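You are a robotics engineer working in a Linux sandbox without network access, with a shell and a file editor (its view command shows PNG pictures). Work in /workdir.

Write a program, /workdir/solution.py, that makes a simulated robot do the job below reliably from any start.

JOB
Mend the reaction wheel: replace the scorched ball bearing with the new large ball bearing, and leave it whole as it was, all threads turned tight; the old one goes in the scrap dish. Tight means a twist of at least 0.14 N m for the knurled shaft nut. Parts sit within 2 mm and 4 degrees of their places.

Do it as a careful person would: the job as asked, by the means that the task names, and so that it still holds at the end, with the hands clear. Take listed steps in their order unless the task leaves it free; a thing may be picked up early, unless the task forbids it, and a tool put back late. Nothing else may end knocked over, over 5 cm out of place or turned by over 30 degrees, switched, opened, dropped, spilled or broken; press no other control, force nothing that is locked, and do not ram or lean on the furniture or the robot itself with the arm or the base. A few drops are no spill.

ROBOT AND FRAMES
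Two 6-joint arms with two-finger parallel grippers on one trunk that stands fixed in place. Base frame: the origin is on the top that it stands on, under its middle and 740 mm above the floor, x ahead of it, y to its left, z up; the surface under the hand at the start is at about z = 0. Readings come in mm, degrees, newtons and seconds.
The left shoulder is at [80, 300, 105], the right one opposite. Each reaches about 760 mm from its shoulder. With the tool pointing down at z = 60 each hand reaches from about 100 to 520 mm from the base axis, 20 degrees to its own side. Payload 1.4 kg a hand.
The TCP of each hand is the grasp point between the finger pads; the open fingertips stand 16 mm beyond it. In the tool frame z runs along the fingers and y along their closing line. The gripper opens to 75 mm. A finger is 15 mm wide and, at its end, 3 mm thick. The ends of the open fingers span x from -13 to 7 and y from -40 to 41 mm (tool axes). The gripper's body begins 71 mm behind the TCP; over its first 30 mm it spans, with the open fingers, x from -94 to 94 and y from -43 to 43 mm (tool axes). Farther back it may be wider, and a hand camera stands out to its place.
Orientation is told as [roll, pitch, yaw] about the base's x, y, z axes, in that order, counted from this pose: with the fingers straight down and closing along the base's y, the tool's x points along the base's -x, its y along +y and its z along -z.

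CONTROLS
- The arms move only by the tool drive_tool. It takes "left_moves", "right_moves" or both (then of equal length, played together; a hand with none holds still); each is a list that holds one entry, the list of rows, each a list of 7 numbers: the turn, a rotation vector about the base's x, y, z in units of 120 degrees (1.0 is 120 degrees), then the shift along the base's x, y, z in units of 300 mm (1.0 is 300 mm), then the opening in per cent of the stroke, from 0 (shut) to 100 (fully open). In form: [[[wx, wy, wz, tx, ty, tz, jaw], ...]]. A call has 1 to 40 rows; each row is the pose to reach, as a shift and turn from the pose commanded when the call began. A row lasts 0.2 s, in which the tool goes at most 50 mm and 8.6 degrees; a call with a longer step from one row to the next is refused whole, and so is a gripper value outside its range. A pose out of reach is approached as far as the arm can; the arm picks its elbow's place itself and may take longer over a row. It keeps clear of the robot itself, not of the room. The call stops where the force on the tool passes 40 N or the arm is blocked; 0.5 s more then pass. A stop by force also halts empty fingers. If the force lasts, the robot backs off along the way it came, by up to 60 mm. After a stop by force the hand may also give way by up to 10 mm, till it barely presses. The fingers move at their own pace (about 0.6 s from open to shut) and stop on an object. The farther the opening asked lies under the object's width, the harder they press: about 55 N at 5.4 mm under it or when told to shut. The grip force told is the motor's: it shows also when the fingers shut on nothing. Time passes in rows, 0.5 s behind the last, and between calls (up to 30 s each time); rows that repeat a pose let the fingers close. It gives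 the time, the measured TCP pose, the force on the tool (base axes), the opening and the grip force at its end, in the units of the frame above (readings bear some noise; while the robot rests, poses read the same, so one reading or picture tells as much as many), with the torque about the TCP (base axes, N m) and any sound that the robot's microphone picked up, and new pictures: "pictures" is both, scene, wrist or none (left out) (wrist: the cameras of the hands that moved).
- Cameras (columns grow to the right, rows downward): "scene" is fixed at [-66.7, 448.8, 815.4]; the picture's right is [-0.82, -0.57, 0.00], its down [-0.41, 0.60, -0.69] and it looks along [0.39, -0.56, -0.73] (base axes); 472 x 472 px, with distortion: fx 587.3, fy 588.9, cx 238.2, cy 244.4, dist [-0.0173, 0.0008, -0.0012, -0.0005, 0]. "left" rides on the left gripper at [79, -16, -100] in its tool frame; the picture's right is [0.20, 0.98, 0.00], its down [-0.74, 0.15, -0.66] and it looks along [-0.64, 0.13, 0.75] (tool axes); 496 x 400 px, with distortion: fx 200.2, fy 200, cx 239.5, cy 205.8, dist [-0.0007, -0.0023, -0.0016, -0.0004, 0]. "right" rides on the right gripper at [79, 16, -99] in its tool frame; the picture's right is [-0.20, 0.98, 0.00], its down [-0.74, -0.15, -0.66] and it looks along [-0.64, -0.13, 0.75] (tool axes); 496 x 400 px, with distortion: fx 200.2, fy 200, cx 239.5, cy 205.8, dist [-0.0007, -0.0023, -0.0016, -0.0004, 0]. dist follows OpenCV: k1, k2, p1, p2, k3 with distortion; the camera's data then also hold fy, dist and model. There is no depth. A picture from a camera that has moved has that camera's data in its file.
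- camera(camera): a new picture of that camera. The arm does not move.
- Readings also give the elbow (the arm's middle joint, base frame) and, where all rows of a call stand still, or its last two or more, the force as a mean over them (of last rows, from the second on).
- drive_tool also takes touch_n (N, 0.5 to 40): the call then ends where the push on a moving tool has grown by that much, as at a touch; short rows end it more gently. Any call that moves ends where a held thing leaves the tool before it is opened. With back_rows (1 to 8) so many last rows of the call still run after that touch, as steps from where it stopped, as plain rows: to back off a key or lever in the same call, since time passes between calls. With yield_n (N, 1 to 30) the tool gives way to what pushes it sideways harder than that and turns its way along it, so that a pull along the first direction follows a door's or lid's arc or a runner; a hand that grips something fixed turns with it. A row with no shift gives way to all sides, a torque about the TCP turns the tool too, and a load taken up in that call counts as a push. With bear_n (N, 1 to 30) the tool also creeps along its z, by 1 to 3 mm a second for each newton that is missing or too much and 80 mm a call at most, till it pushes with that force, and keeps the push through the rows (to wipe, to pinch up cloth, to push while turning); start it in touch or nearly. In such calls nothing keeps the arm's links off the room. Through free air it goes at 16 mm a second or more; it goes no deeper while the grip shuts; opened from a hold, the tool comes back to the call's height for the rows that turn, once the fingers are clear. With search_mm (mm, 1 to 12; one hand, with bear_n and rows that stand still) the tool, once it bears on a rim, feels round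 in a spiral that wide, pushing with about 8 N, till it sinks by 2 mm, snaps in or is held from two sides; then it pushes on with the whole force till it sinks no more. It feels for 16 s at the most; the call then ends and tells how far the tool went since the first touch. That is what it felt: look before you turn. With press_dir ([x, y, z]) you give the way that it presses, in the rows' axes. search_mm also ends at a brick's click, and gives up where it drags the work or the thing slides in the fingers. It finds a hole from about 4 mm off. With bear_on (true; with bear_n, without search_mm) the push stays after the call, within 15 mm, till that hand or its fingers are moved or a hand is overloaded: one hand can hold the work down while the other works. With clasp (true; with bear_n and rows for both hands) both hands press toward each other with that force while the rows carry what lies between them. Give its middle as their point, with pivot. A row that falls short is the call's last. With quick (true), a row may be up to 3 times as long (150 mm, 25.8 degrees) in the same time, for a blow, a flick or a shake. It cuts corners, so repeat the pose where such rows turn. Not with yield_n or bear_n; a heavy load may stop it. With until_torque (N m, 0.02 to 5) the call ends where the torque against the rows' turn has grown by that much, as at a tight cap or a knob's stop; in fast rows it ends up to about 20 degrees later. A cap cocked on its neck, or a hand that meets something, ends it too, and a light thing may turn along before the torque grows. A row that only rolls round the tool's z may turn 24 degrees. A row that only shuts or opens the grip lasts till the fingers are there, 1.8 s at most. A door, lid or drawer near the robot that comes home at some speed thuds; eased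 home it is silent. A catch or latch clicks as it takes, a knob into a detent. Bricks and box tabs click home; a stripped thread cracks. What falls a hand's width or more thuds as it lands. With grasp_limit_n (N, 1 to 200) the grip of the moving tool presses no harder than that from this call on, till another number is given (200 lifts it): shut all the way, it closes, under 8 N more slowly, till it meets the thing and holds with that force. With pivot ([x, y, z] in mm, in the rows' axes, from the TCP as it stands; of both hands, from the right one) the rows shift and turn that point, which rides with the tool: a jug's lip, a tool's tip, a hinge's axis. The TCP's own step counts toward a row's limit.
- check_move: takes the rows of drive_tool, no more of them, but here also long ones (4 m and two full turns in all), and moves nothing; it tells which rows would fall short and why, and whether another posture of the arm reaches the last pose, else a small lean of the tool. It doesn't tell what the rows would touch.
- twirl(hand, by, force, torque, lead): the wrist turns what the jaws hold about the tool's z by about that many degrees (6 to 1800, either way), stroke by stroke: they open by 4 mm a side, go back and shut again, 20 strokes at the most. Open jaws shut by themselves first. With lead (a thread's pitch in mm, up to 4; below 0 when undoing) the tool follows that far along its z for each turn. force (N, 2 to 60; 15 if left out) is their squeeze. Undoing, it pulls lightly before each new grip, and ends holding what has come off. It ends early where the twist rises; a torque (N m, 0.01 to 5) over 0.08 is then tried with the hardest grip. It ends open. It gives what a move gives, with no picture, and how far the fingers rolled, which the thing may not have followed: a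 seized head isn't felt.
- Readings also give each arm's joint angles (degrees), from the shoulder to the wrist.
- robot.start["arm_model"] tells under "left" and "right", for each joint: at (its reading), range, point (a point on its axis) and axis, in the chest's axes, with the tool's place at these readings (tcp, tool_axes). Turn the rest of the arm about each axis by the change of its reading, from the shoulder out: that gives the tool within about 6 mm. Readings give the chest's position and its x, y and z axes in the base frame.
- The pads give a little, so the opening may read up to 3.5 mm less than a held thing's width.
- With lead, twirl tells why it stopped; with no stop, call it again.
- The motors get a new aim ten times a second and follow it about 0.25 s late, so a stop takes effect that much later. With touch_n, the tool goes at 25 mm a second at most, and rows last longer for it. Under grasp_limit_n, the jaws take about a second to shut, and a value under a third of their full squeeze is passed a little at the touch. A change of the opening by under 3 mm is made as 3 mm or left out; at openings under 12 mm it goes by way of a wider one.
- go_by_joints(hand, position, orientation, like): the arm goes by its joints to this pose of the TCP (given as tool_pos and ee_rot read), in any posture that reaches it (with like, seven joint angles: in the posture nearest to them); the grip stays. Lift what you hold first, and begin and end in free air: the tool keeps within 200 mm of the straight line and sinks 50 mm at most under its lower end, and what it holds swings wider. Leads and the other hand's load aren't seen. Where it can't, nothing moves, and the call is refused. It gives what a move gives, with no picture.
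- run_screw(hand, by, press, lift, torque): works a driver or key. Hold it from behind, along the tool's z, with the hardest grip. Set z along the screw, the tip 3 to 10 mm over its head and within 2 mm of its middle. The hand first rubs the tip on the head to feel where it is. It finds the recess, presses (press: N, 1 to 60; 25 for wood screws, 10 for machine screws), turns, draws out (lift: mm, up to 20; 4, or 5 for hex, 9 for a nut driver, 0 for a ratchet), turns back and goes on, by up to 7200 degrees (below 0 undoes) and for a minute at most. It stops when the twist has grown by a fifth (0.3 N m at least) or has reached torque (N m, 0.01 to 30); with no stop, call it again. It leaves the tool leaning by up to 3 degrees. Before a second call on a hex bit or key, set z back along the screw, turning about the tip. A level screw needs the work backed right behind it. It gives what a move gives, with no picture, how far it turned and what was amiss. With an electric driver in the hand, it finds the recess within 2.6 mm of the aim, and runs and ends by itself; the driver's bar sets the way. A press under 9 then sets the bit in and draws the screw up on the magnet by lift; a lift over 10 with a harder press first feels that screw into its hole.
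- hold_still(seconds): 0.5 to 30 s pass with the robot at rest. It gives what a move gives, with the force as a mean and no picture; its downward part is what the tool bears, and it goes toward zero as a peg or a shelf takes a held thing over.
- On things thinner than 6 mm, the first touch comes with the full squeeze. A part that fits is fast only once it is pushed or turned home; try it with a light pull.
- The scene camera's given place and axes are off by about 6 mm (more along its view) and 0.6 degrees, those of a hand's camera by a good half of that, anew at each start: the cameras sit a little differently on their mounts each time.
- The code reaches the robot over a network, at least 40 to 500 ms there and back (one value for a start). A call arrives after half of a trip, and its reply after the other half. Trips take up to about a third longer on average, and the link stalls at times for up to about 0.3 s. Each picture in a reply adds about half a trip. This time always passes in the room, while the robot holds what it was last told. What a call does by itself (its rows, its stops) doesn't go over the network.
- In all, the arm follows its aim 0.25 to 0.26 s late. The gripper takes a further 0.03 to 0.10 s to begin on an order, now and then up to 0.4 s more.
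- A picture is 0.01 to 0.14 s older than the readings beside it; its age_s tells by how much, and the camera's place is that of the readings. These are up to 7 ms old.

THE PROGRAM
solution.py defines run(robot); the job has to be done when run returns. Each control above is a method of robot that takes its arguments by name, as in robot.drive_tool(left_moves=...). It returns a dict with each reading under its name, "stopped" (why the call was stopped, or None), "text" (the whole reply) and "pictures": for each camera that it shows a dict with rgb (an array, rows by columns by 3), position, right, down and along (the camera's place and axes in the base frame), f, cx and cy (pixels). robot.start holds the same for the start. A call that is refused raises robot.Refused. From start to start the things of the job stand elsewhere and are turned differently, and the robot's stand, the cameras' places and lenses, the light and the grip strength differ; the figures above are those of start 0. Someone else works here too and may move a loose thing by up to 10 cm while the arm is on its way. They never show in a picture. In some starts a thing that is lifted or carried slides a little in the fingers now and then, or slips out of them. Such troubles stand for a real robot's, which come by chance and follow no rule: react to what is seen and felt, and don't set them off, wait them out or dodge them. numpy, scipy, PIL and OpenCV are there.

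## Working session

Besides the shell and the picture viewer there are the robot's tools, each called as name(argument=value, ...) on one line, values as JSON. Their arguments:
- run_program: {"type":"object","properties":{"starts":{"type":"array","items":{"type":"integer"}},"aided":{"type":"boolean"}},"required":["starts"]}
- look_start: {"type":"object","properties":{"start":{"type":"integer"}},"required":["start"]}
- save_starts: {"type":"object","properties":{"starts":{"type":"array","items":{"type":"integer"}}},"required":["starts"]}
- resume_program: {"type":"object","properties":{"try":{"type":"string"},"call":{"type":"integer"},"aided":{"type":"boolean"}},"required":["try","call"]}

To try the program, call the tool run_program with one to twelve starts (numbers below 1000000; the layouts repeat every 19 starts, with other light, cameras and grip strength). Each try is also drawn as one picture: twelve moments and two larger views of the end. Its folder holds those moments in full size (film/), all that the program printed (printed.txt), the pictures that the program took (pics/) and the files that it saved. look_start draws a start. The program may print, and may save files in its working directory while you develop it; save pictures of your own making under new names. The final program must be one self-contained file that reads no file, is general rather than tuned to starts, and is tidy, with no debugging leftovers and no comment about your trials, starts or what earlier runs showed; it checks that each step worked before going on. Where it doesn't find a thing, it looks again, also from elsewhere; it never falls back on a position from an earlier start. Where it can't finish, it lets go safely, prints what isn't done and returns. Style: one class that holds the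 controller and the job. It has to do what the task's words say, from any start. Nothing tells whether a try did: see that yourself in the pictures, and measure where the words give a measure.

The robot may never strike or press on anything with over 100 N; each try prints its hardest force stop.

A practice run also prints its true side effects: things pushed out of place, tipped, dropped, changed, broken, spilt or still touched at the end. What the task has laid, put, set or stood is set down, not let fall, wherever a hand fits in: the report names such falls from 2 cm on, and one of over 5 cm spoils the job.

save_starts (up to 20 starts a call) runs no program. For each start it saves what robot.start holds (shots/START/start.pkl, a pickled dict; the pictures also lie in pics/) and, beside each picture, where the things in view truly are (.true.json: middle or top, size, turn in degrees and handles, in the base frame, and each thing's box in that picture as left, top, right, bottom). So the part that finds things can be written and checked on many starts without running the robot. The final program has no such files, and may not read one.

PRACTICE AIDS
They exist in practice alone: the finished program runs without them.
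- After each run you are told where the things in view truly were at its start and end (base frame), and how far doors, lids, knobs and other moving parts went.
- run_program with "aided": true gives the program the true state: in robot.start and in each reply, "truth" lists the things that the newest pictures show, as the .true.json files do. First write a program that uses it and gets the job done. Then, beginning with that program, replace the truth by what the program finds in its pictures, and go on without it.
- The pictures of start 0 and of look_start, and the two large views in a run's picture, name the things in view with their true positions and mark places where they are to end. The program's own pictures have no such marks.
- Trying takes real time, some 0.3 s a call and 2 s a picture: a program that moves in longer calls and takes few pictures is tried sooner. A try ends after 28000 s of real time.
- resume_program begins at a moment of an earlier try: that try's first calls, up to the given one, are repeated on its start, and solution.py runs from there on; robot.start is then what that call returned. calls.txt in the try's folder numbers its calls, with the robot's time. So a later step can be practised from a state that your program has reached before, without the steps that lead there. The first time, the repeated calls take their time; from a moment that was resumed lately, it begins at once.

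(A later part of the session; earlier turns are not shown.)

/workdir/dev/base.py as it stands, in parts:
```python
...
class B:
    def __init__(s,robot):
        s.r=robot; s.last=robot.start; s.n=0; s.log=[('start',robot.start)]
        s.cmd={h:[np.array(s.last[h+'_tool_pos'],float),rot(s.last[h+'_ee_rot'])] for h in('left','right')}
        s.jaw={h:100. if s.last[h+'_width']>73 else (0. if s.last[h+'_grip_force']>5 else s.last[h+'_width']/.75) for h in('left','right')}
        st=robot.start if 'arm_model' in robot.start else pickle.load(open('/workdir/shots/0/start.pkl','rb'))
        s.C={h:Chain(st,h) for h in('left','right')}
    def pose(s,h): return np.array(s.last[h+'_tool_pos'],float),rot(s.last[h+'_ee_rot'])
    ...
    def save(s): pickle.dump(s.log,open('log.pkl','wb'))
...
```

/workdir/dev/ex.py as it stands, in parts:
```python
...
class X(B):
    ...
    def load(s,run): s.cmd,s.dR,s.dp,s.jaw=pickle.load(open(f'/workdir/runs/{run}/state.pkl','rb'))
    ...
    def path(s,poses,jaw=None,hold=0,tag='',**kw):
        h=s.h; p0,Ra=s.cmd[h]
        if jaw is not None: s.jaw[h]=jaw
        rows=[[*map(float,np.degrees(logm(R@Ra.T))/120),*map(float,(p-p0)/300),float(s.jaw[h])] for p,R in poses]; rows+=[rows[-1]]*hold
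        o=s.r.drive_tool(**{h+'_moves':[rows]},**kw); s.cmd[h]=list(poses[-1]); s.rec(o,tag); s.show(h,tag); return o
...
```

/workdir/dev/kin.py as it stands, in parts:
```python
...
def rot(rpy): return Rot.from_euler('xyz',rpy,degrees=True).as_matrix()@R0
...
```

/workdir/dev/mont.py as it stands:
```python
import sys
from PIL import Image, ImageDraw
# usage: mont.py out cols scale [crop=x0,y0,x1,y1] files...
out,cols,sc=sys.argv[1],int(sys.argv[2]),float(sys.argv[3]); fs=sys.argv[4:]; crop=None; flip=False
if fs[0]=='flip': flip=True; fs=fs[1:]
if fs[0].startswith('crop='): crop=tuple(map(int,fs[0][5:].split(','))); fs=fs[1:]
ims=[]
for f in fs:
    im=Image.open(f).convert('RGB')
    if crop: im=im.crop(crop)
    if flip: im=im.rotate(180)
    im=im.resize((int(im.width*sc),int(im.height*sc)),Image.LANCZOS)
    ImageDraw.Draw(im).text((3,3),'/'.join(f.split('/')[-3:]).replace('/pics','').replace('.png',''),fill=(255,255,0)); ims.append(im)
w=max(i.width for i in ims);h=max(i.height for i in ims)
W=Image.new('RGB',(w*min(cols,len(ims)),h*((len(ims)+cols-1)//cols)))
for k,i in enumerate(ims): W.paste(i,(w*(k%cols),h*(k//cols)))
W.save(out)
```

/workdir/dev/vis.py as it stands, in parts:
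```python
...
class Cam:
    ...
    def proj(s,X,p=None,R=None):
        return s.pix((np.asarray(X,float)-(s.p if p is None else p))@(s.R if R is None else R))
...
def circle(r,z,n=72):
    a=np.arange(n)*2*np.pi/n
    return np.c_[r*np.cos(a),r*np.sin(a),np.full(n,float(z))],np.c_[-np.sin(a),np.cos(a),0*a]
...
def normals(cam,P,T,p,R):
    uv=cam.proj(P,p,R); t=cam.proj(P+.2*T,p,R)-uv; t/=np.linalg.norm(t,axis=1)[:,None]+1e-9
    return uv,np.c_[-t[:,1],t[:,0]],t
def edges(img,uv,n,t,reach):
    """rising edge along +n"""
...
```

```bash
cd /workdir; d=$(ls -d runs/* | tail -1); grep -v "err \|wheel cover\|large ball\|knurled" $d/printed.txt | sed 's/T \[[^]]*\]//; s/ dp .*//' | cut -c1-190 | sed -n '18,54p';  python3 dev/mont.py /tmp/a.png 3 2.8 flip crop=130,30,350,250 $(ls $d/pics/*_left.png | tail -6)
```

```text
   look n 178 res 0.08 true tcp [  0.48  -0.91 102.56] rpy [ -0.17  -0.03 -46.02]
18  l cmd [264.6  73.9  52.1] got [263.9, 73.1, 55.5] [-1.2, -2.0, -47.4] F [0.9, -1.0, 2.0]  w 56.7 0.0  
19  l cmd [266.7  69.6  63.6] got [263.6, 73.6, 56.9] [-1.7, -1.8, -47.1] F [1.0, 0.3, -1.0]  w 56.7 0.0  
   look n 154 res 0.08 true tcp [-1.53  2.34 53.71] rpy [ -0.14   0.7  -46.92]
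21  l cmd [266.7  69.6  63.6] got [263.5, 72.8, 56.9] [-1.8, -1.9, -47.1] F [-0.25, 0.58, -0.19]  w 41.3 55.1  
   look n 156 res 0.09 true tcp [-1.66  1.67 53.65] rpy [ -0.25   0.57 -46.88]
23  l cmd [266.7  69.6  71.6] got [263.4, 73.6, 57.4] [-1.8, -1.7, -47.1] F [-2.18, 2.32, -6.57]  w 41.3 54.9  
   look n 154 res 0.09 true tcp [-1.68  1.58 53.92] rpy [ -0.27   0.59 -46.92]
      flywheel [270.0, 80.0, 41.0] [94.0, 94.0, 29.0] yaw -90.0 tilt 0 [27.0, 56.0]
      small ball bearing [270.0, 80.0, 59.0] [28.0, 28.0, 10.0] yaw -90.0 tilt 0 [54.0, 64.0]
25  l cmd [266.7  69.6  79.6] got [263.4, 73.7, 57.8] [-1.8, -1.1, -47.1] F [-2.73, 3.35, -9.9]  w 41.3 54.5  
   look n 159 res 0.09 true tcp [-1.64  1.66 53.87] rpy [ -0.27   1.21 -46.92]
      flywheel [270.0, 80.0, 42.0] [94.0, 94.0, 29.0] yaw -90.0 tilt 0 [27.0, 56.0]
      small ball bearing [270.0, 80.0, 59.0] [28.0, 28.0, 10.0] yaw -90.0 tilt 0 [54.0, 64.0]
27  l cmd [266.7  69.6  87.6] got [263.0, 73.6, 58.4] [-1.8, -0.5, -47.1] F [-3.34, 3.32, -13.56]  w 41.3 53.6  
   look n 154 res 0.08 true tcp [-1.91  1.73 54.16] rpy [ -0.27   1.89 -46.88]
      flywheel [270.0, 80.0, 42.0] [94.0, 94.0, 29.0] yaw -90.0 tilt 1 [26.0, 57.0]
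      small ball bearing [270.0, 80.0, 59.0] [28.0, 28.0, 10.0] yaw -90.0 tilt 1 [54.0, 65.0]
29  l cmd [266.7  69.6  95.6] got [264.9, 72.0, 74.8] [-1.8, -0.7, -47.1] F [-0.53, 0.3, -7.01]  w 41.3 55.2  
   look n 149 res 0.09 true tcp [-0.18  0.21 70.69] rpy [ -0.26   1.46 -46.88]
      flywheel [272.0, 78.0, 59.0] [94.0, 94.0, 29.0] yaw -90.0 tilt 1 [44.0, 74.0]
      small ball bearing [272.0, 78.0, 76.0] [28.0, 28.0, 10.0] yaw -90.0 tilt 1 [71.0, 81.0]
31  l cmd [266.7  69.6 103.6] got [265.2, 71.3, 86.7] [-1.8, -1.4, -47.1] F [-0.26, 0.17, -5.65]  w 41.3 54.9  
   look n 148 res 0.08 true tcp [ 0.14 -0.41 83.01] rpy [ -0.26   0.72 -46.85]
      flywheel [272.0, 78.0, 71.0] [94.0, 94.0, 29.0] yaw -90.0 tilt 0 [56.0, 86.0]
      small ball bearing [272.0, 78.0, 88.0] [28.0, 28.0, 10.0] yaw -90.0 tilt 0 [83.0, 93.0]
33  l cmd [266.7  69.6 111.6] got [266.1, 71.0, 95.5] [-1.8, -1.4, -47.1] F [-0.59, 0.37, -5.54]  w 41.3 54.6  
   look n 149 res 0.08 true tcp [ 0.58 -0.73 91.73] rpy [ -0.24   0.74 -46.9 ]
      flywheel [273.0, 77.0, 79.0] [94.0, 94.0, 29.0] yaw -90.0 tilt 0 [65.0, 94.0]
      small ball bearing [273.0, 77.0, 97.0] [28.0, 28.0, 10.0] yaw -90.0 tilt 0 [92.0, 102.0]
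35  l cmd [266.7  69.6 151.6] got [267.5, 70.3, 136.9] [-1.8, -1.8, -47.1] F [-1.14, 1.21, -5.03]  w 41.3 55.5  
   look n 138 res 0.08 true tcp [  1.47  -2.03 133.31] rpy [ -0.18   0.28 -46.87]
      flywheel [274.0, 76.0, 121.0] [94.0, 94.0, 29.0] yaw -90.0 tilt 1 [106.0, 136.0]
      small ball bearing [274.0, 76.0, 139.0] [28.0, 28.0, 10.0] yaw -90.0 tilt 1 [133.0, 144.0]
37  l cmd [125.3 123.5 123.4] got [122.6, 121.7, 118.7] [-0.8, -1.9, -68.5] F [2.0, -2.1, -2.2]  w 41.3 54.5  
38  l cmd [126.2 125.4  35.4] got [124.9, 124.1, 34.4] [-0.9, -1.8, -68.5] F [-0.3, -1.0, -2.2]  w 41.3 54.9  
39  l cmd [126.2 125.4  21.4] got [124.9, 123.2, 30.4] [-1.0, -2.1, -68.7] F [1.78, 0.45, 9.1]  w 41.0 54.1  
```

View /tmp/a.png

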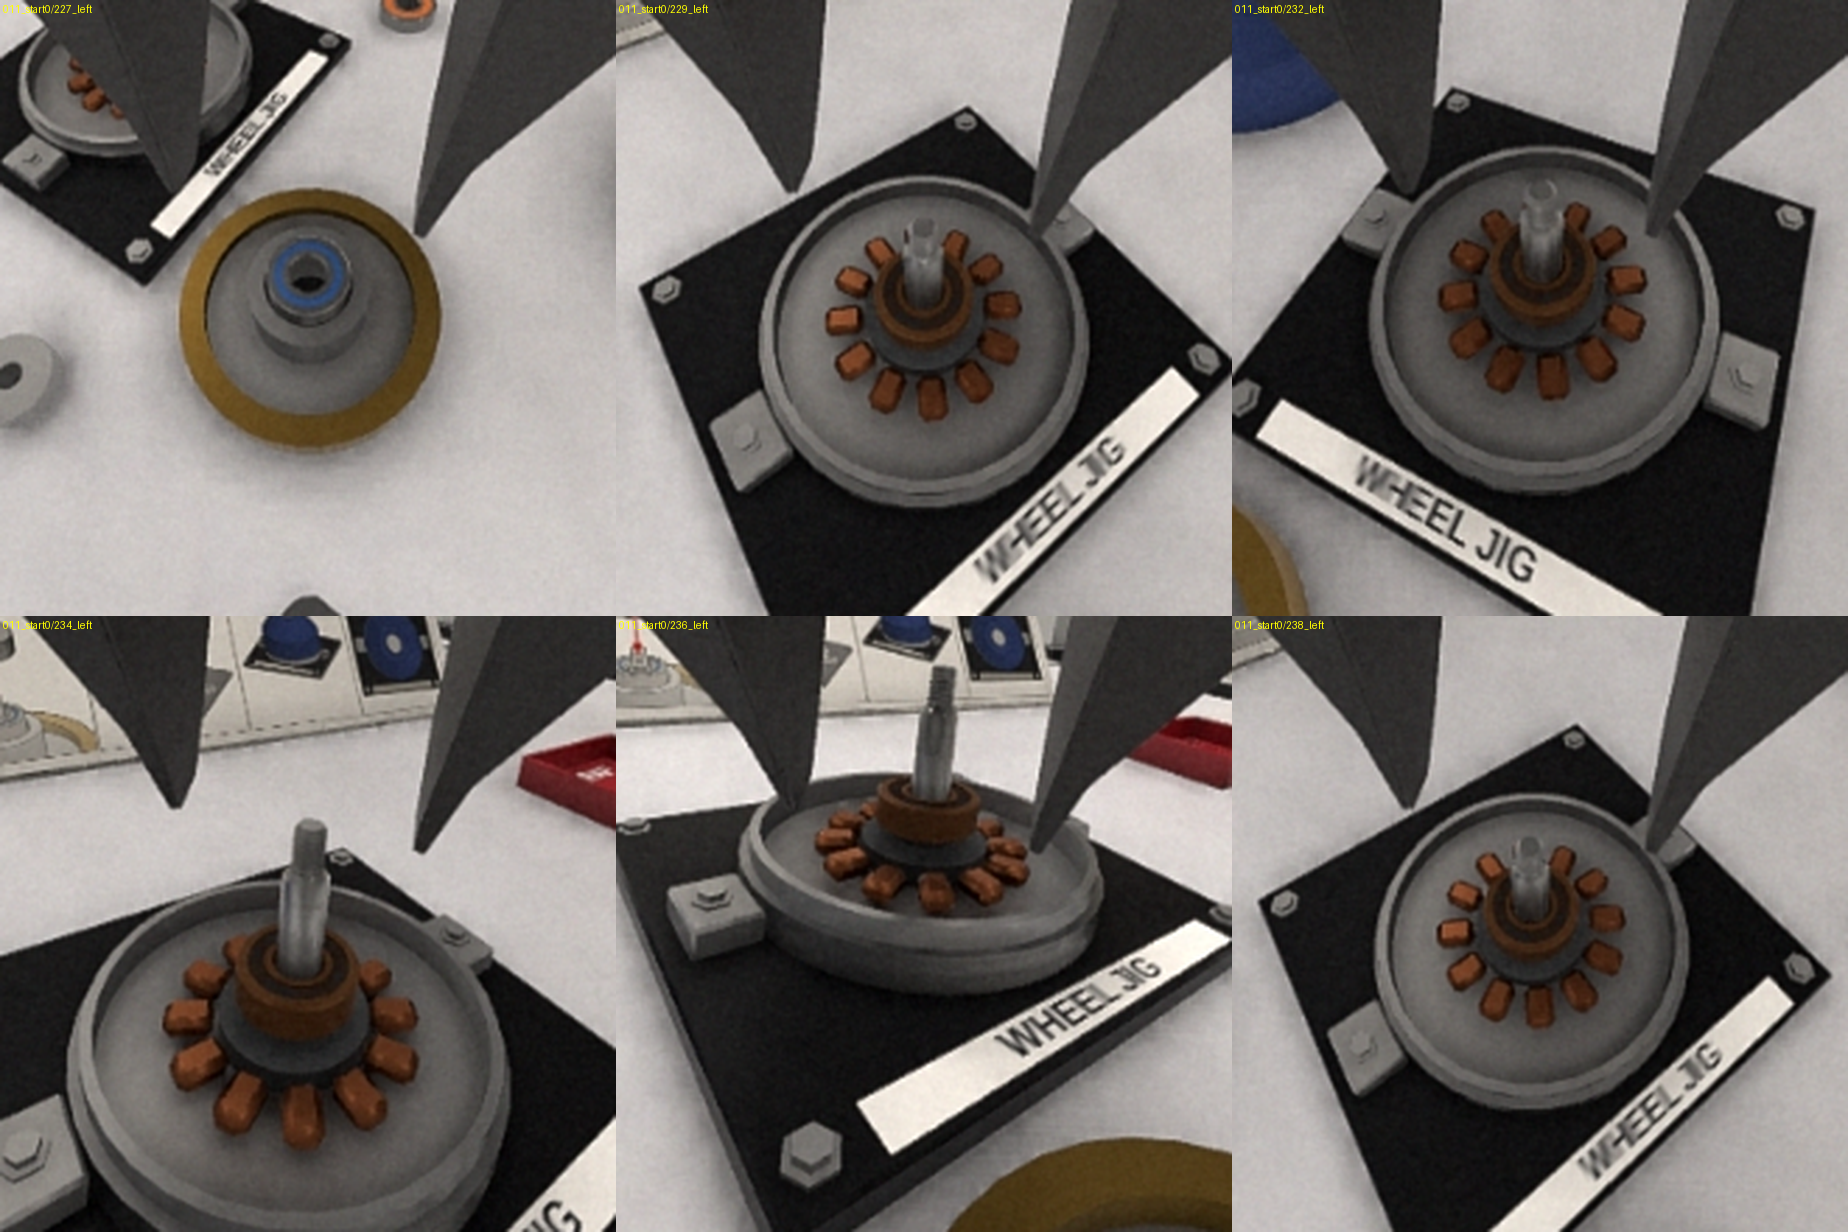

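```bash
cd /workdir
python3 - <<'E'
import sys; sys.path.insert(0,'dev')
from vis import *
from PIL import Image
a=pickle.load(open('shots/6/start.pkl','rb'))['pictures']
L=pickle.load(open('runs/010_start0/log.pkl','rb'))
ims=[a['left']['rgb'],pickle.load(open('shots/12/start.pkl','rb'))['pictures']['right']['rgb']]
W=Image.new('RGB',(1800,1240))
for k,i in enumerate(ims):
    i=(255*(i/255.)**.6).astype('u1'); W.paste(Image.fromarray(i[150:305,90:390]).resize((1200,620),Image.BICUBIC),(0,620*k))
i=pickle.load(open('shots/13/start.pkl','rb'))['pictures']['scene']['rgb']; i=(255*(i/255.)**.6).astype('u1')
W.paste(Image.fromarray(i[70:190,95:215]).resize((600,600),Image.BICUBIC),(1200,0))
i=pickle.load(open('shots/7/start.pkl','rb'))['pictures']['scene']['rgb']; i=(255*(i/255.)**.6).astype('u1')
W.paste(Image.fromarray(i[60:180,105:225]).resize((600,600),Image.BICUBIC),(1200,620))
W.save('/tmp/a.png')
E
```

```text
(no output)
```

View /tmp/a.png

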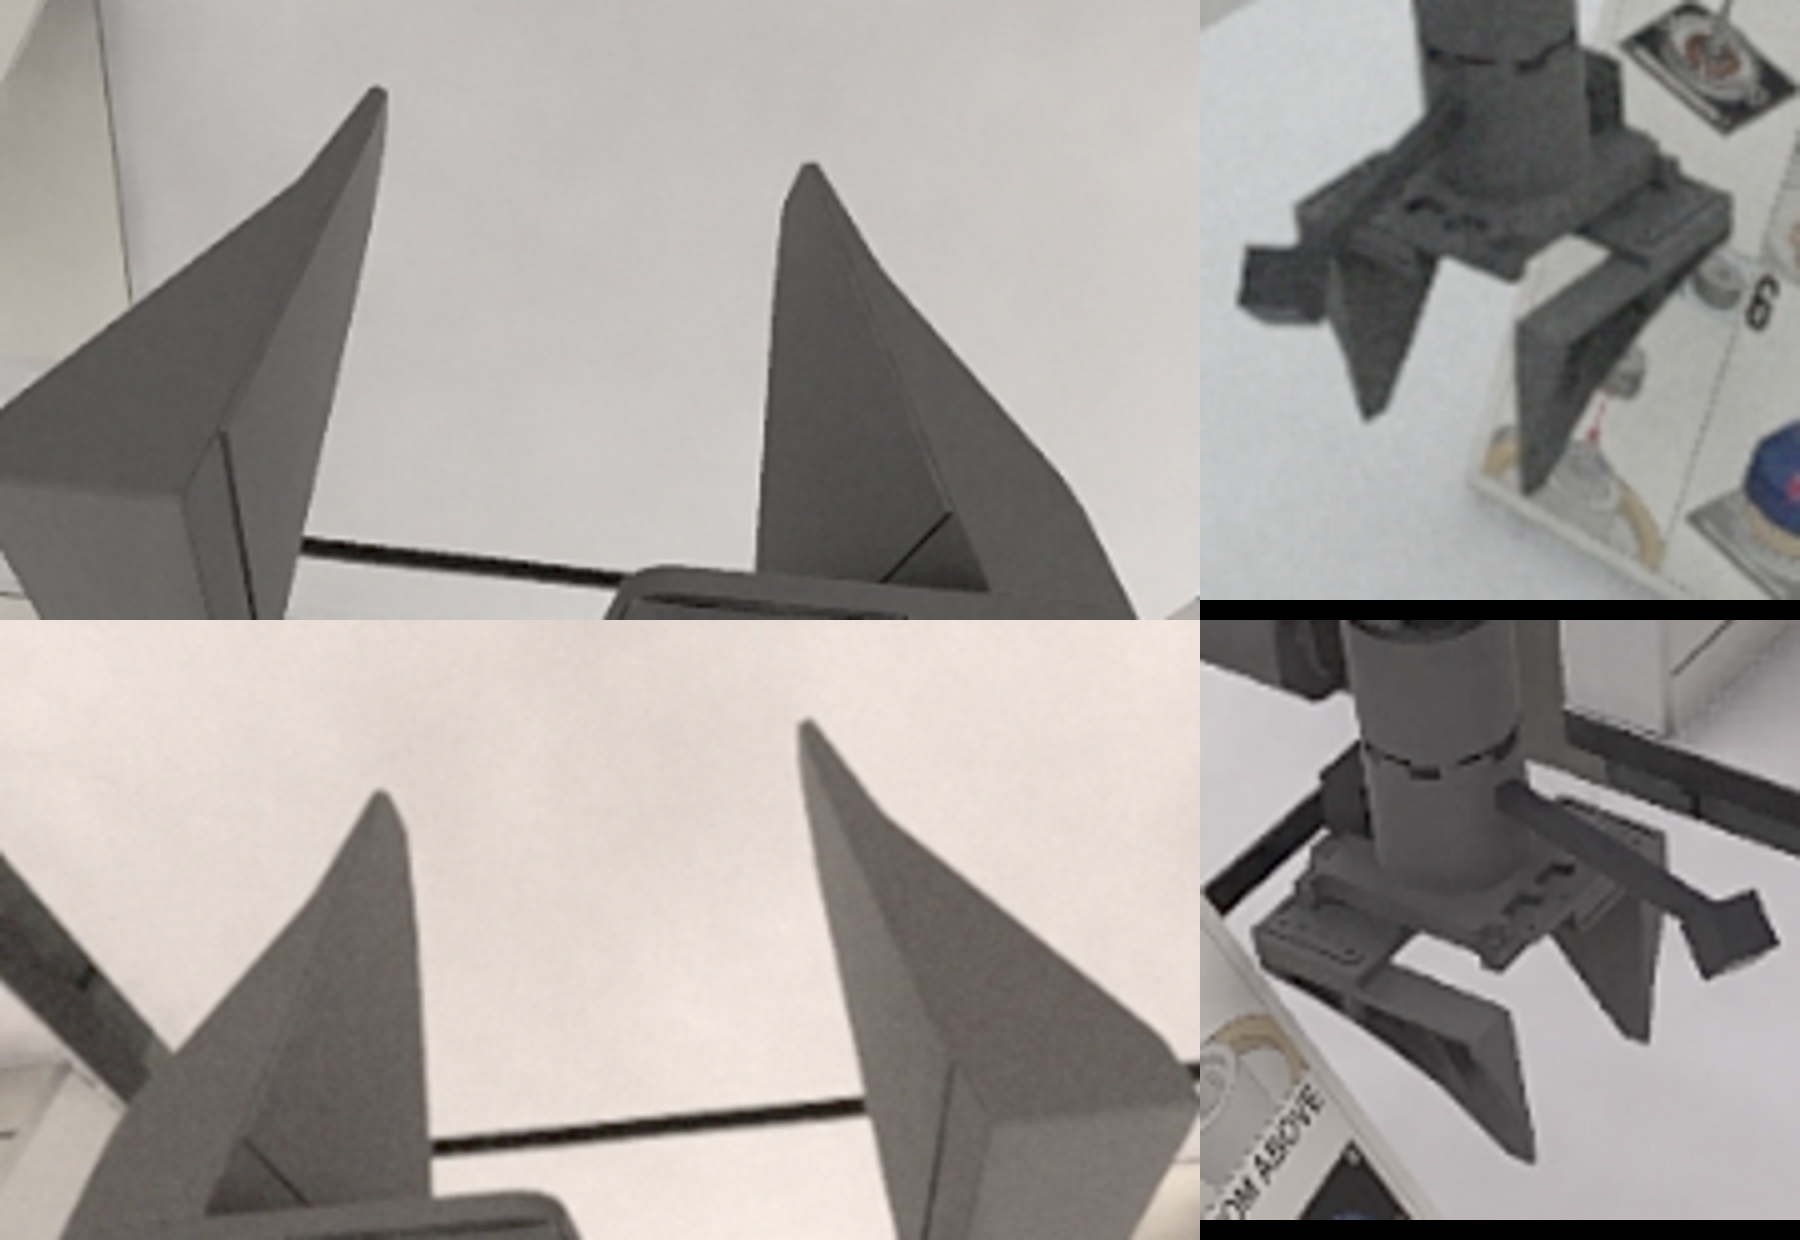

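```bash
cd /workdir; cat > dev/fingers.py <<'E'
import sys; sys.path.insert(0,'dev')
from vis import *
from scipy.optimize import least_squares
np.set_printoptions(precision=2,suppress=True,linewidth=200)
V=[];grp={}
def add(o,h,key):
    c=Cam(o['pictures'][h]); p=np.array(o[h+'_tool_pos']); R=rot(o[h+'_ee_rot']); sg=1 if h=='left' else -1
    c.R=R.T@c.R; c.p=np.array([79,-16.*sg,-99]); g=((c.rgb.astype('f4')/255)**2.2).mean(2)
    V.append((c,o[h+'_width'],grp.setdefault((key,h),len(grp)),g))
for s in range(19):
    st=pickle.load(open(f'shots/{s}/start.pkl','rb'))
    for h in('left','right'): add(st,h,s)
L=pickle.load(open('runs/011_start0/log.pkl','rb'))
for t,o in L[1:]:
    if 'left' in o.get('pictures',{}) and o['left_width']>42: add(o,'left',0)
L=pickle.load(open('runs/010_start0/log.pkl','rb'))
for t,o in L[1:]:
    if 'left' in o.get('pictures',{}) and 41.4<o['left_width']<50: add(o,'left',0)
def model(x,w):
    v=np.array([[x[0],0,-30],[x[1],0,x[2]],[x[3],0,x[4]],[x[3],x[5],x[4]],x[6:9],[x[9],x[10],-30]]); P=[];T=[]
    for sg in(1,-1):
        u=(v+[0,w/2,0])*[1,sg,1]
        for i,s in enumerate([np.linspace(.2,.95,12),np.linspace(.3,.7,3),[.5,.5,.5],np.linspace(.15,.85,8),np.linspace(.1,.6,8)]):
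            d=u[i+1]-u[i]; P.append(u[i]+np.array(s)[:,None]*d); T.append(np.tile(-sg*d/np.linalg.norm(d),(len(s),1)))
    return np.vstack(P),np.vstack(T)
x=np.r_[-16,-4,16,4,16,2.5,7,7,-2,14,25,np.zeros(3*len(grp))]
from scipy.signal import fftconvolve
for c,w,k,g in V[:38]:
    best=None; P,T=model(x,w); lg=np.log(ndi.gaussian_filter(g,1)+.02)
    for a in np.arange(-10,10.1,1):
      for b in np.arange(-10,10.1,1):
        d=c.R@[a,b,0]; uv,n,t=normals(c,P,T,c.p+d,c.R)
        f=lambda u:ndi.map_coordinates(lg,u.T[::-1],order=1)
        sc=np.minimum(f(uv+1.5*n)-f(uv-1.5*n),1.5).sum()
        if best is None or sc>best[0]: best=(sc,d)
    x[11+3*k:14+3*k]=best[1]
for reach in(6,4,2,2,1.5):
    D=[]
    for c,w,k,g in V:
        P,T=model(x,w); uv,n,t=normals(c,P,T,c.p+x[11+3*k:14+3*k],c.R); off,lo,hi,ok=edges(g,uv,n,.5*t,reach); ok&=(lo<.35*hi)&(hi>.12)
        D.append((ok,uv+off[:,None]*n,n))
    def res(x):
        r=[(((c.proj(model(x,w)[0],c.p+x[11+3*k:14+3*k])-e)*n).sum(1))[ok] for (c,w,k,g),(ok,e,n) in zip(V,D)]
        return np.concatenate(r+[x[11:]/3*.05,[(x[2]-x[4])*.3]])
    s=least_squares(res,x,loss='cauchy',f_scale=.15*reach,max_nfev=12); x=s.x
    print(reach,x[:11],np.median(np.abs(s.fun)),len(s.fun))
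m=x[11:].reshape(-1,3); print(m[0::2].T,m[1::2].T,m[0::2].mean(0),m[1::2].mean(0),m.std(0),sep='\n')
c,w,k,g=V[0]; im=cv2.resize(c.rgb,None,fx=5,fy=5,interpolation=cv2.INTER_CUBIC)
for u in c.proj(model(x,w)[0],c.p+m[0]): cv2.circle(im,tuple((u*5+2).round().astype(int).tolist()),2,(255,0,0),-1)
cv2.imwrite('/tmp/a.png',im[750:1300,550:1900,::-1])
E
time python3 dev/fingers.py
```

```text
6 [-33.29  -4.21  15.9    6.51  15.67   2.95   7.88   8.22 -10.08  13.21  24.63] 0.17337252017799504 2252
4 [-39.27  -5.02  16.03   7.21  15.39   2.7    7.5    7.29 -11.44  13.55  24.85] 0.14947593602318143 2491
2 [-39.64  -5.28  16.28   7.19  15.5    2.72   7.62   7.68 -14.46  14.99  25.85] 0.12189234173835237 2424
2 [-39.76  -5.34  16.36   7.15  15.56   2.71   7.56   8.12 -16.89  17.5   26.5 ] 0.11589053879854096 2459
1.5 [-40.07  -5.8   16.15   6.72  15.48   2.7    7.21   8.49 -19.    19.64  26.87] 0.11884272337272495 2411
[[-4.05  4.33 -2.84  4.59 -1.18  0.41  5.46  5.65  0.75 -0.63  4.82  1.59 -2.19 -1.05  1.77  2.44 -1.32  5.18 10.79]
 [-1.66 -2.78  1.57 -2.37  1.84 -4.05 -1.08  1.67 -0.75  2.03  3.39  0.91 -0.22  0.75 -0.99 -1.75  1.52  3.15 -0.2 ]
 [ 0.43  1.74 -2.42 -2.1   2.17 -2.77 -3.59 -4.28  1.53  4.47  2.04 -0.64  2.22 -2.13 -0.45 -5.58  1.05  4.39 11.46]]
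[[ 0.57  2.67  0.88  0.71  5.8  -2.92  4.5   4.15  0.27 -4.56 -2.92 -5.38  4.82  2.42 -1.7  -4.22 -3.6   4.21  0.72]
 [ 1.22 -0.39  0.07 -1.32 -4.55  0.5  -1.64 -1.3   2.11  4.5  -0.12 -2.98  3.85 -1.74 -2.69 -0.25  3.12  4.91 -2.3 ]
 [ 1.09 -1.45 -2.03  0.86  0.79 -0.26 -1.41  1.98  0.12  6.07  0.3   0.96 -0.23 -5.7   5.53  5.41  2.2   1.92  1.27]]
[1.82 0.05 0.4 ]
[0.34 0.05 0.92]
[3.62 2.31 3.31]
real	0m50.327s
user	0m55.557s
sys	0m0.222s
```

View /tmp/a.png

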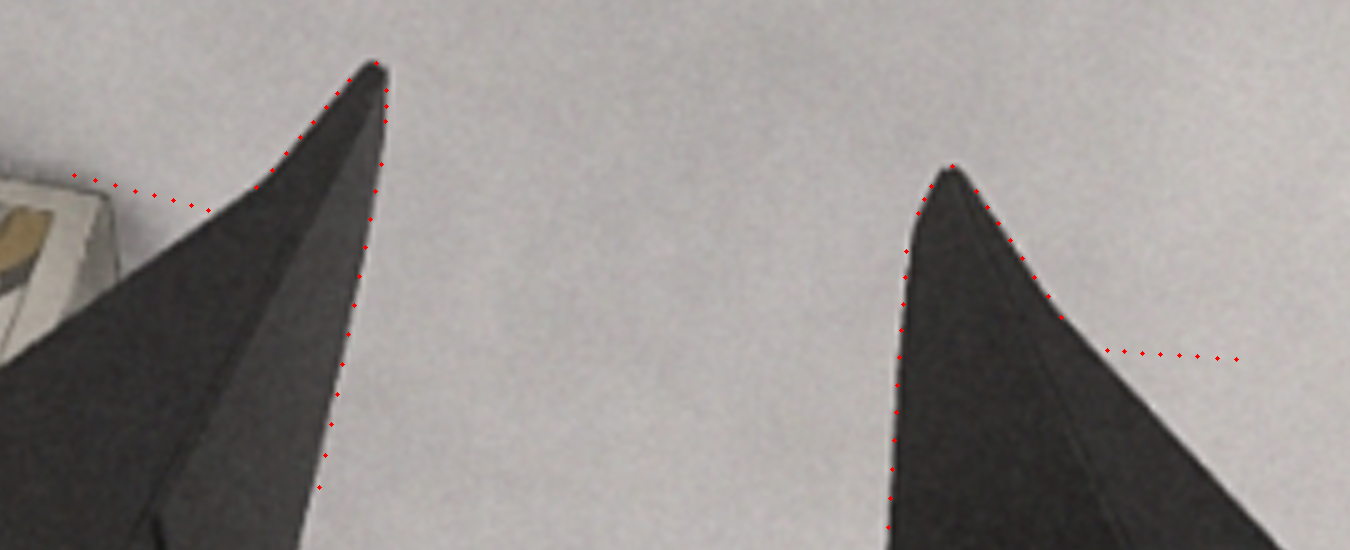

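```bash
cd /workdir; python3 - <<'E'
s=open('dev/fingers.py').read()
s=s.replace("v=np.array([[x[0],0,-30],[x[1],0,x[2]],[x[3],0,x[4]],[x[3],x[5],x[4]],x[6:9],[x[9],x[10],-30]])","v=np.array([[x[0],0,-20],[x[1],0,16],[7,0,16],[7,x[2],16],[7,x[3],x[4]],[7,x[5],-50]])")
s=s.replace("x=np.r_[-16,-4,16,4,16,2.5,7,7,-2,14,25,np.zeros(3*len(grp))]","x=np.r_[-32,-5.5,2.7,7.7,-11,24,0,0,0,0,0,np.zeros(3*len(grp))]")
s=s.replace("[(x[2]-x[4])*.3]","x[6:11]").replace("for reach in(6,4,2,2,1.5)","for reach in(4,3,2,1.5)").replace("np.linspace(.2,.95,12)","np.linspace(.1,.9,12)").replace("for a in np.arange(-10,10.1,1)","for a in np.arange(-8,8.1,1)").replace("for b in np.arange(-10,10.1,1)","for b in np.arange(-8,8.1,1)")
s=s.replace("m=x[11:].reshape","print('per view',[round(float(np.median(np.abs(((c.proj(model(x,w)[0],c.p+x[11+3*k:14+3*k])-e)*n).sum(1)[ok]))),2) for (c,w,k,g),(ok,e,n) in zip(V,D) if ok.any()]);m=x[11:].reshape")
open('dev/fingers.py','w').write(s)
E
python3 dev/fingers.py
```

```text
4 [-32.83  -6.35   2.71   7.5  -10.97  23.76   0.     0.    -0.    -0.     0.  ] 0.16373907986308656 3105
3 [-32.84  -6.22   2.69   7.48 -11.2   23.66   0.     0.     0.    -0.     0.  ] 0.12199836053094618 3113
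2 [-32.89  -6.08   2.71   7.49 -11.19  23.69  -0.     0.    -0.     0.     0.  ] 0.11471426870819049 3110
1.5 [-32.92  -6.06   2.72   7.5  -11.19  23.7    0.    -0.     0.    -0.     0.  ] 0.1111745249962743 3115
per view [0.17, 0.11, 0.13, 0.12, 0.07, 0.06, 0.14, 0.07, 0.13, 0.16, 0.11, 0.09, 0.1, 0.1, 0.07, 0.09, 0.11, 0.11, 0.14, 0.1, 0.06, 0.12, 0.12, 0.15, 0.1, 0.13, 0.2, 0.18, 0.12, 0.12, 0.14, 0.1, 0.24, 0.07, 0.1, 0.09, 0.19, 0.06, 0.26, 0.14, 0.17, 0.13, 0.12, 0.09, 0.08, 0.19, 0.14, 0.08, 0.21, 0.18, 0.14, 0.23, 0.13]
[[-3.76  4.55 -2.61  4.85 -0.89  0.63  5.75  6.5   0.97 -0.38  5.11  1.9  -1.97 -0.85  1.99  2.66 -1.1   5.45  5.08]
 [-1.72 -2.82  1.56 -2.45  1.78 -4.1  -1.15  1.57 -0.78  1.96  3.37  0.81 -0.27  0.68 -0.97 -1.78  1.49  3.14 -1.36]
 [ 0.9   1.9  -1.96 -1.57  2.49 -2.44 -3.14 -6.3   1.79  5.11  2.31 -0.34  2.6  -1.58  0.22 -5.18  2.2   4.7  -0.94]]
[[ 0.81  2.88  1.17  0.98  6.09 -2.63  4.7   4.43  0.59 -4.37 -2.73 -5.12  7.57  2.68 -1.43 -3.96 -3.16  4.47  1.  ]
 [ 1.2  -0.38  0.12 -1.31 -4.48  0.49 -1.64 -1.31  2.15  4.5  -0.1  -2.91  3.38 -1.66 -2.61 -0.28  3.31  4.96 -2.25]
 [ 1.79 -0.99 -1.78  1.28  1.46  0.34 -0.92  2.48  0.63  6.41  0.64  1.35 -4.09 -5.19  5.99  5.95  2.3   2.34  1.65]]
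[ 1.78 -0.06  0.04]
[0.73 0.06 1.14]
[3.43 2.3  3.03]
```

```bash
cd /workdir; ls -la . dev runs shots | head -100
```

```text
.:
total 36
drwxr-xr-x  7 agent agent 4096 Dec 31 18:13 .
drwxr-xr-x 22 root  root  4096 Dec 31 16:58 ..
drwxr-xr-x  3 agent agent 4096 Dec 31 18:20 dev
drwxr-xr-x  2 agent agent 4096 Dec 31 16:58 pics
drwxr-xr-x 12 agent agent 4096 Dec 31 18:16 runs
drwxr-xr-x 21 agent agent 4096 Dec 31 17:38 shots
-rw-r--r--  1 agent agent  662 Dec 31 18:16 solution.py
drwxr-xr-x  3 agent agent 4096 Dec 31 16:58 start0

dev:
total 44
drwxr-xr-x 3 agent agent 4096 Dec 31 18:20 .
drwxr-xr-x 7 agent agent 4096 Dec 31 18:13 ..
drwxr-xr-x 2 agent agent 4096 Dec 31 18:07 __pycache__
-rw-r--r-- 1 agent agent 3088 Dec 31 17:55 ba.py
-rw-r--r-- 1 agent agent 2563 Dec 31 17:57 base.py
-rw-r--r-- 1 agent agent 4186 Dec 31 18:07 ex.py
-rw-r--r-- 1 agent agent 2915 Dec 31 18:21 fingers.py
-rw-r--r-- 1 agent agent 1883 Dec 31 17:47 kin.py
-rw-r--r-- 1 agent agent  849 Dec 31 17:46 mont.py
-rw-r--r-- 1 agent agent 2521 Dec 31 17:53 vis.py

runs:
total 48
drwxr-xr-x 12 agent agent 4096 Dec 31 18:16 .
drwxr-xr-x  7 agent agent 4096 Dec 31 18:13 ..
drwxr-xr-x  4 agent agent 4096 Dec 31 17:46 002_start0
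drwxr-xr-x  4 agent agent 4096 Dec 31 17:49 003_start0
drwxr-xr-x  4 agent agent 4096 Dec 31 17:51 004_start0
drwxr-xr-x  4 agent agent 4096 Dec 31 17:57 005_start0
drwxr-xr-x  4 agent agent 4096 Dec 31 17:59 006_start0
drwxr-xr-x  4 agent agent 4096 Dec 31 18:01 007_start0
drwxr-xr-x  4 agent agent 4096 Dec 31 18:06 008_start0
drwxr-xr-x  4 agent agent 4096 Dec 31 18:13 009_start0
drwxr-xr-x  4 agent agent 4096 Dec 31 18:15 010_start0
drwxr-xr-x  4 agent agent 4096 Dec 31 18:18 011_start0

shots:
total 84
drwxr-xr-x 21 agent agent 4096 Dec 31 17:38 .
drwxr-xr-x  7 agent agent 4096 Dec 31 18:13 ..
drwxr-xr-x  3 agent agent 4096 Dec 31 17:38 0
drwxr-xr-x  3 agent agent 4096 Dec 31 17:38 1
drwxr-xr-x  3 agent agent 4096 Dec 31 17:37 10
drwxr-xr-x  3 agent agent 4096 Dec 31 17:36 11
drwxr-xr-x  3 agent agent 4096 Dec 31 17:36 12
drwxr-xr-x  3 agent agent 4096 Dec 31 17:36 13
drwxr-xr-x  3 agent agent 4096 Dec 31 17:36 14
drwxr-xr-x  3 agent agent 4096 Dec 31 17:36 15
drwxr-xr-x  3 agent agent 4096 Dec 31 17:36 16
drwxr-xr-x  3 agent agent 4096 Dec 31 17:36 17
drwxr-xr-x  3 agent agent 4096 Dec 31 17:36 18
drwxr-xr-x  3 agent agent 4096 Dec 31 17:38 2
drwxr-xr-x  3 agent agent 4096 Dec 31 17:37 3
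drwxr-xr-x  3 agent agent 4096 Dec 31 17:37 4
drwxr-xr-x  3 agent agent 4096 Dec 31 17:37 5
drwxr-xr-x  3 agent agent 4096 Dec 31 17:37 6
drwxr-xr-x  3 agent agent 4096 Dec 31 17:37 7
drwxr-xr-x  3 agent agent 4096 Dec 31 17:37 8
drwxr-xr-x  3 agent agent 4096 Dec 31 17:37 9
```

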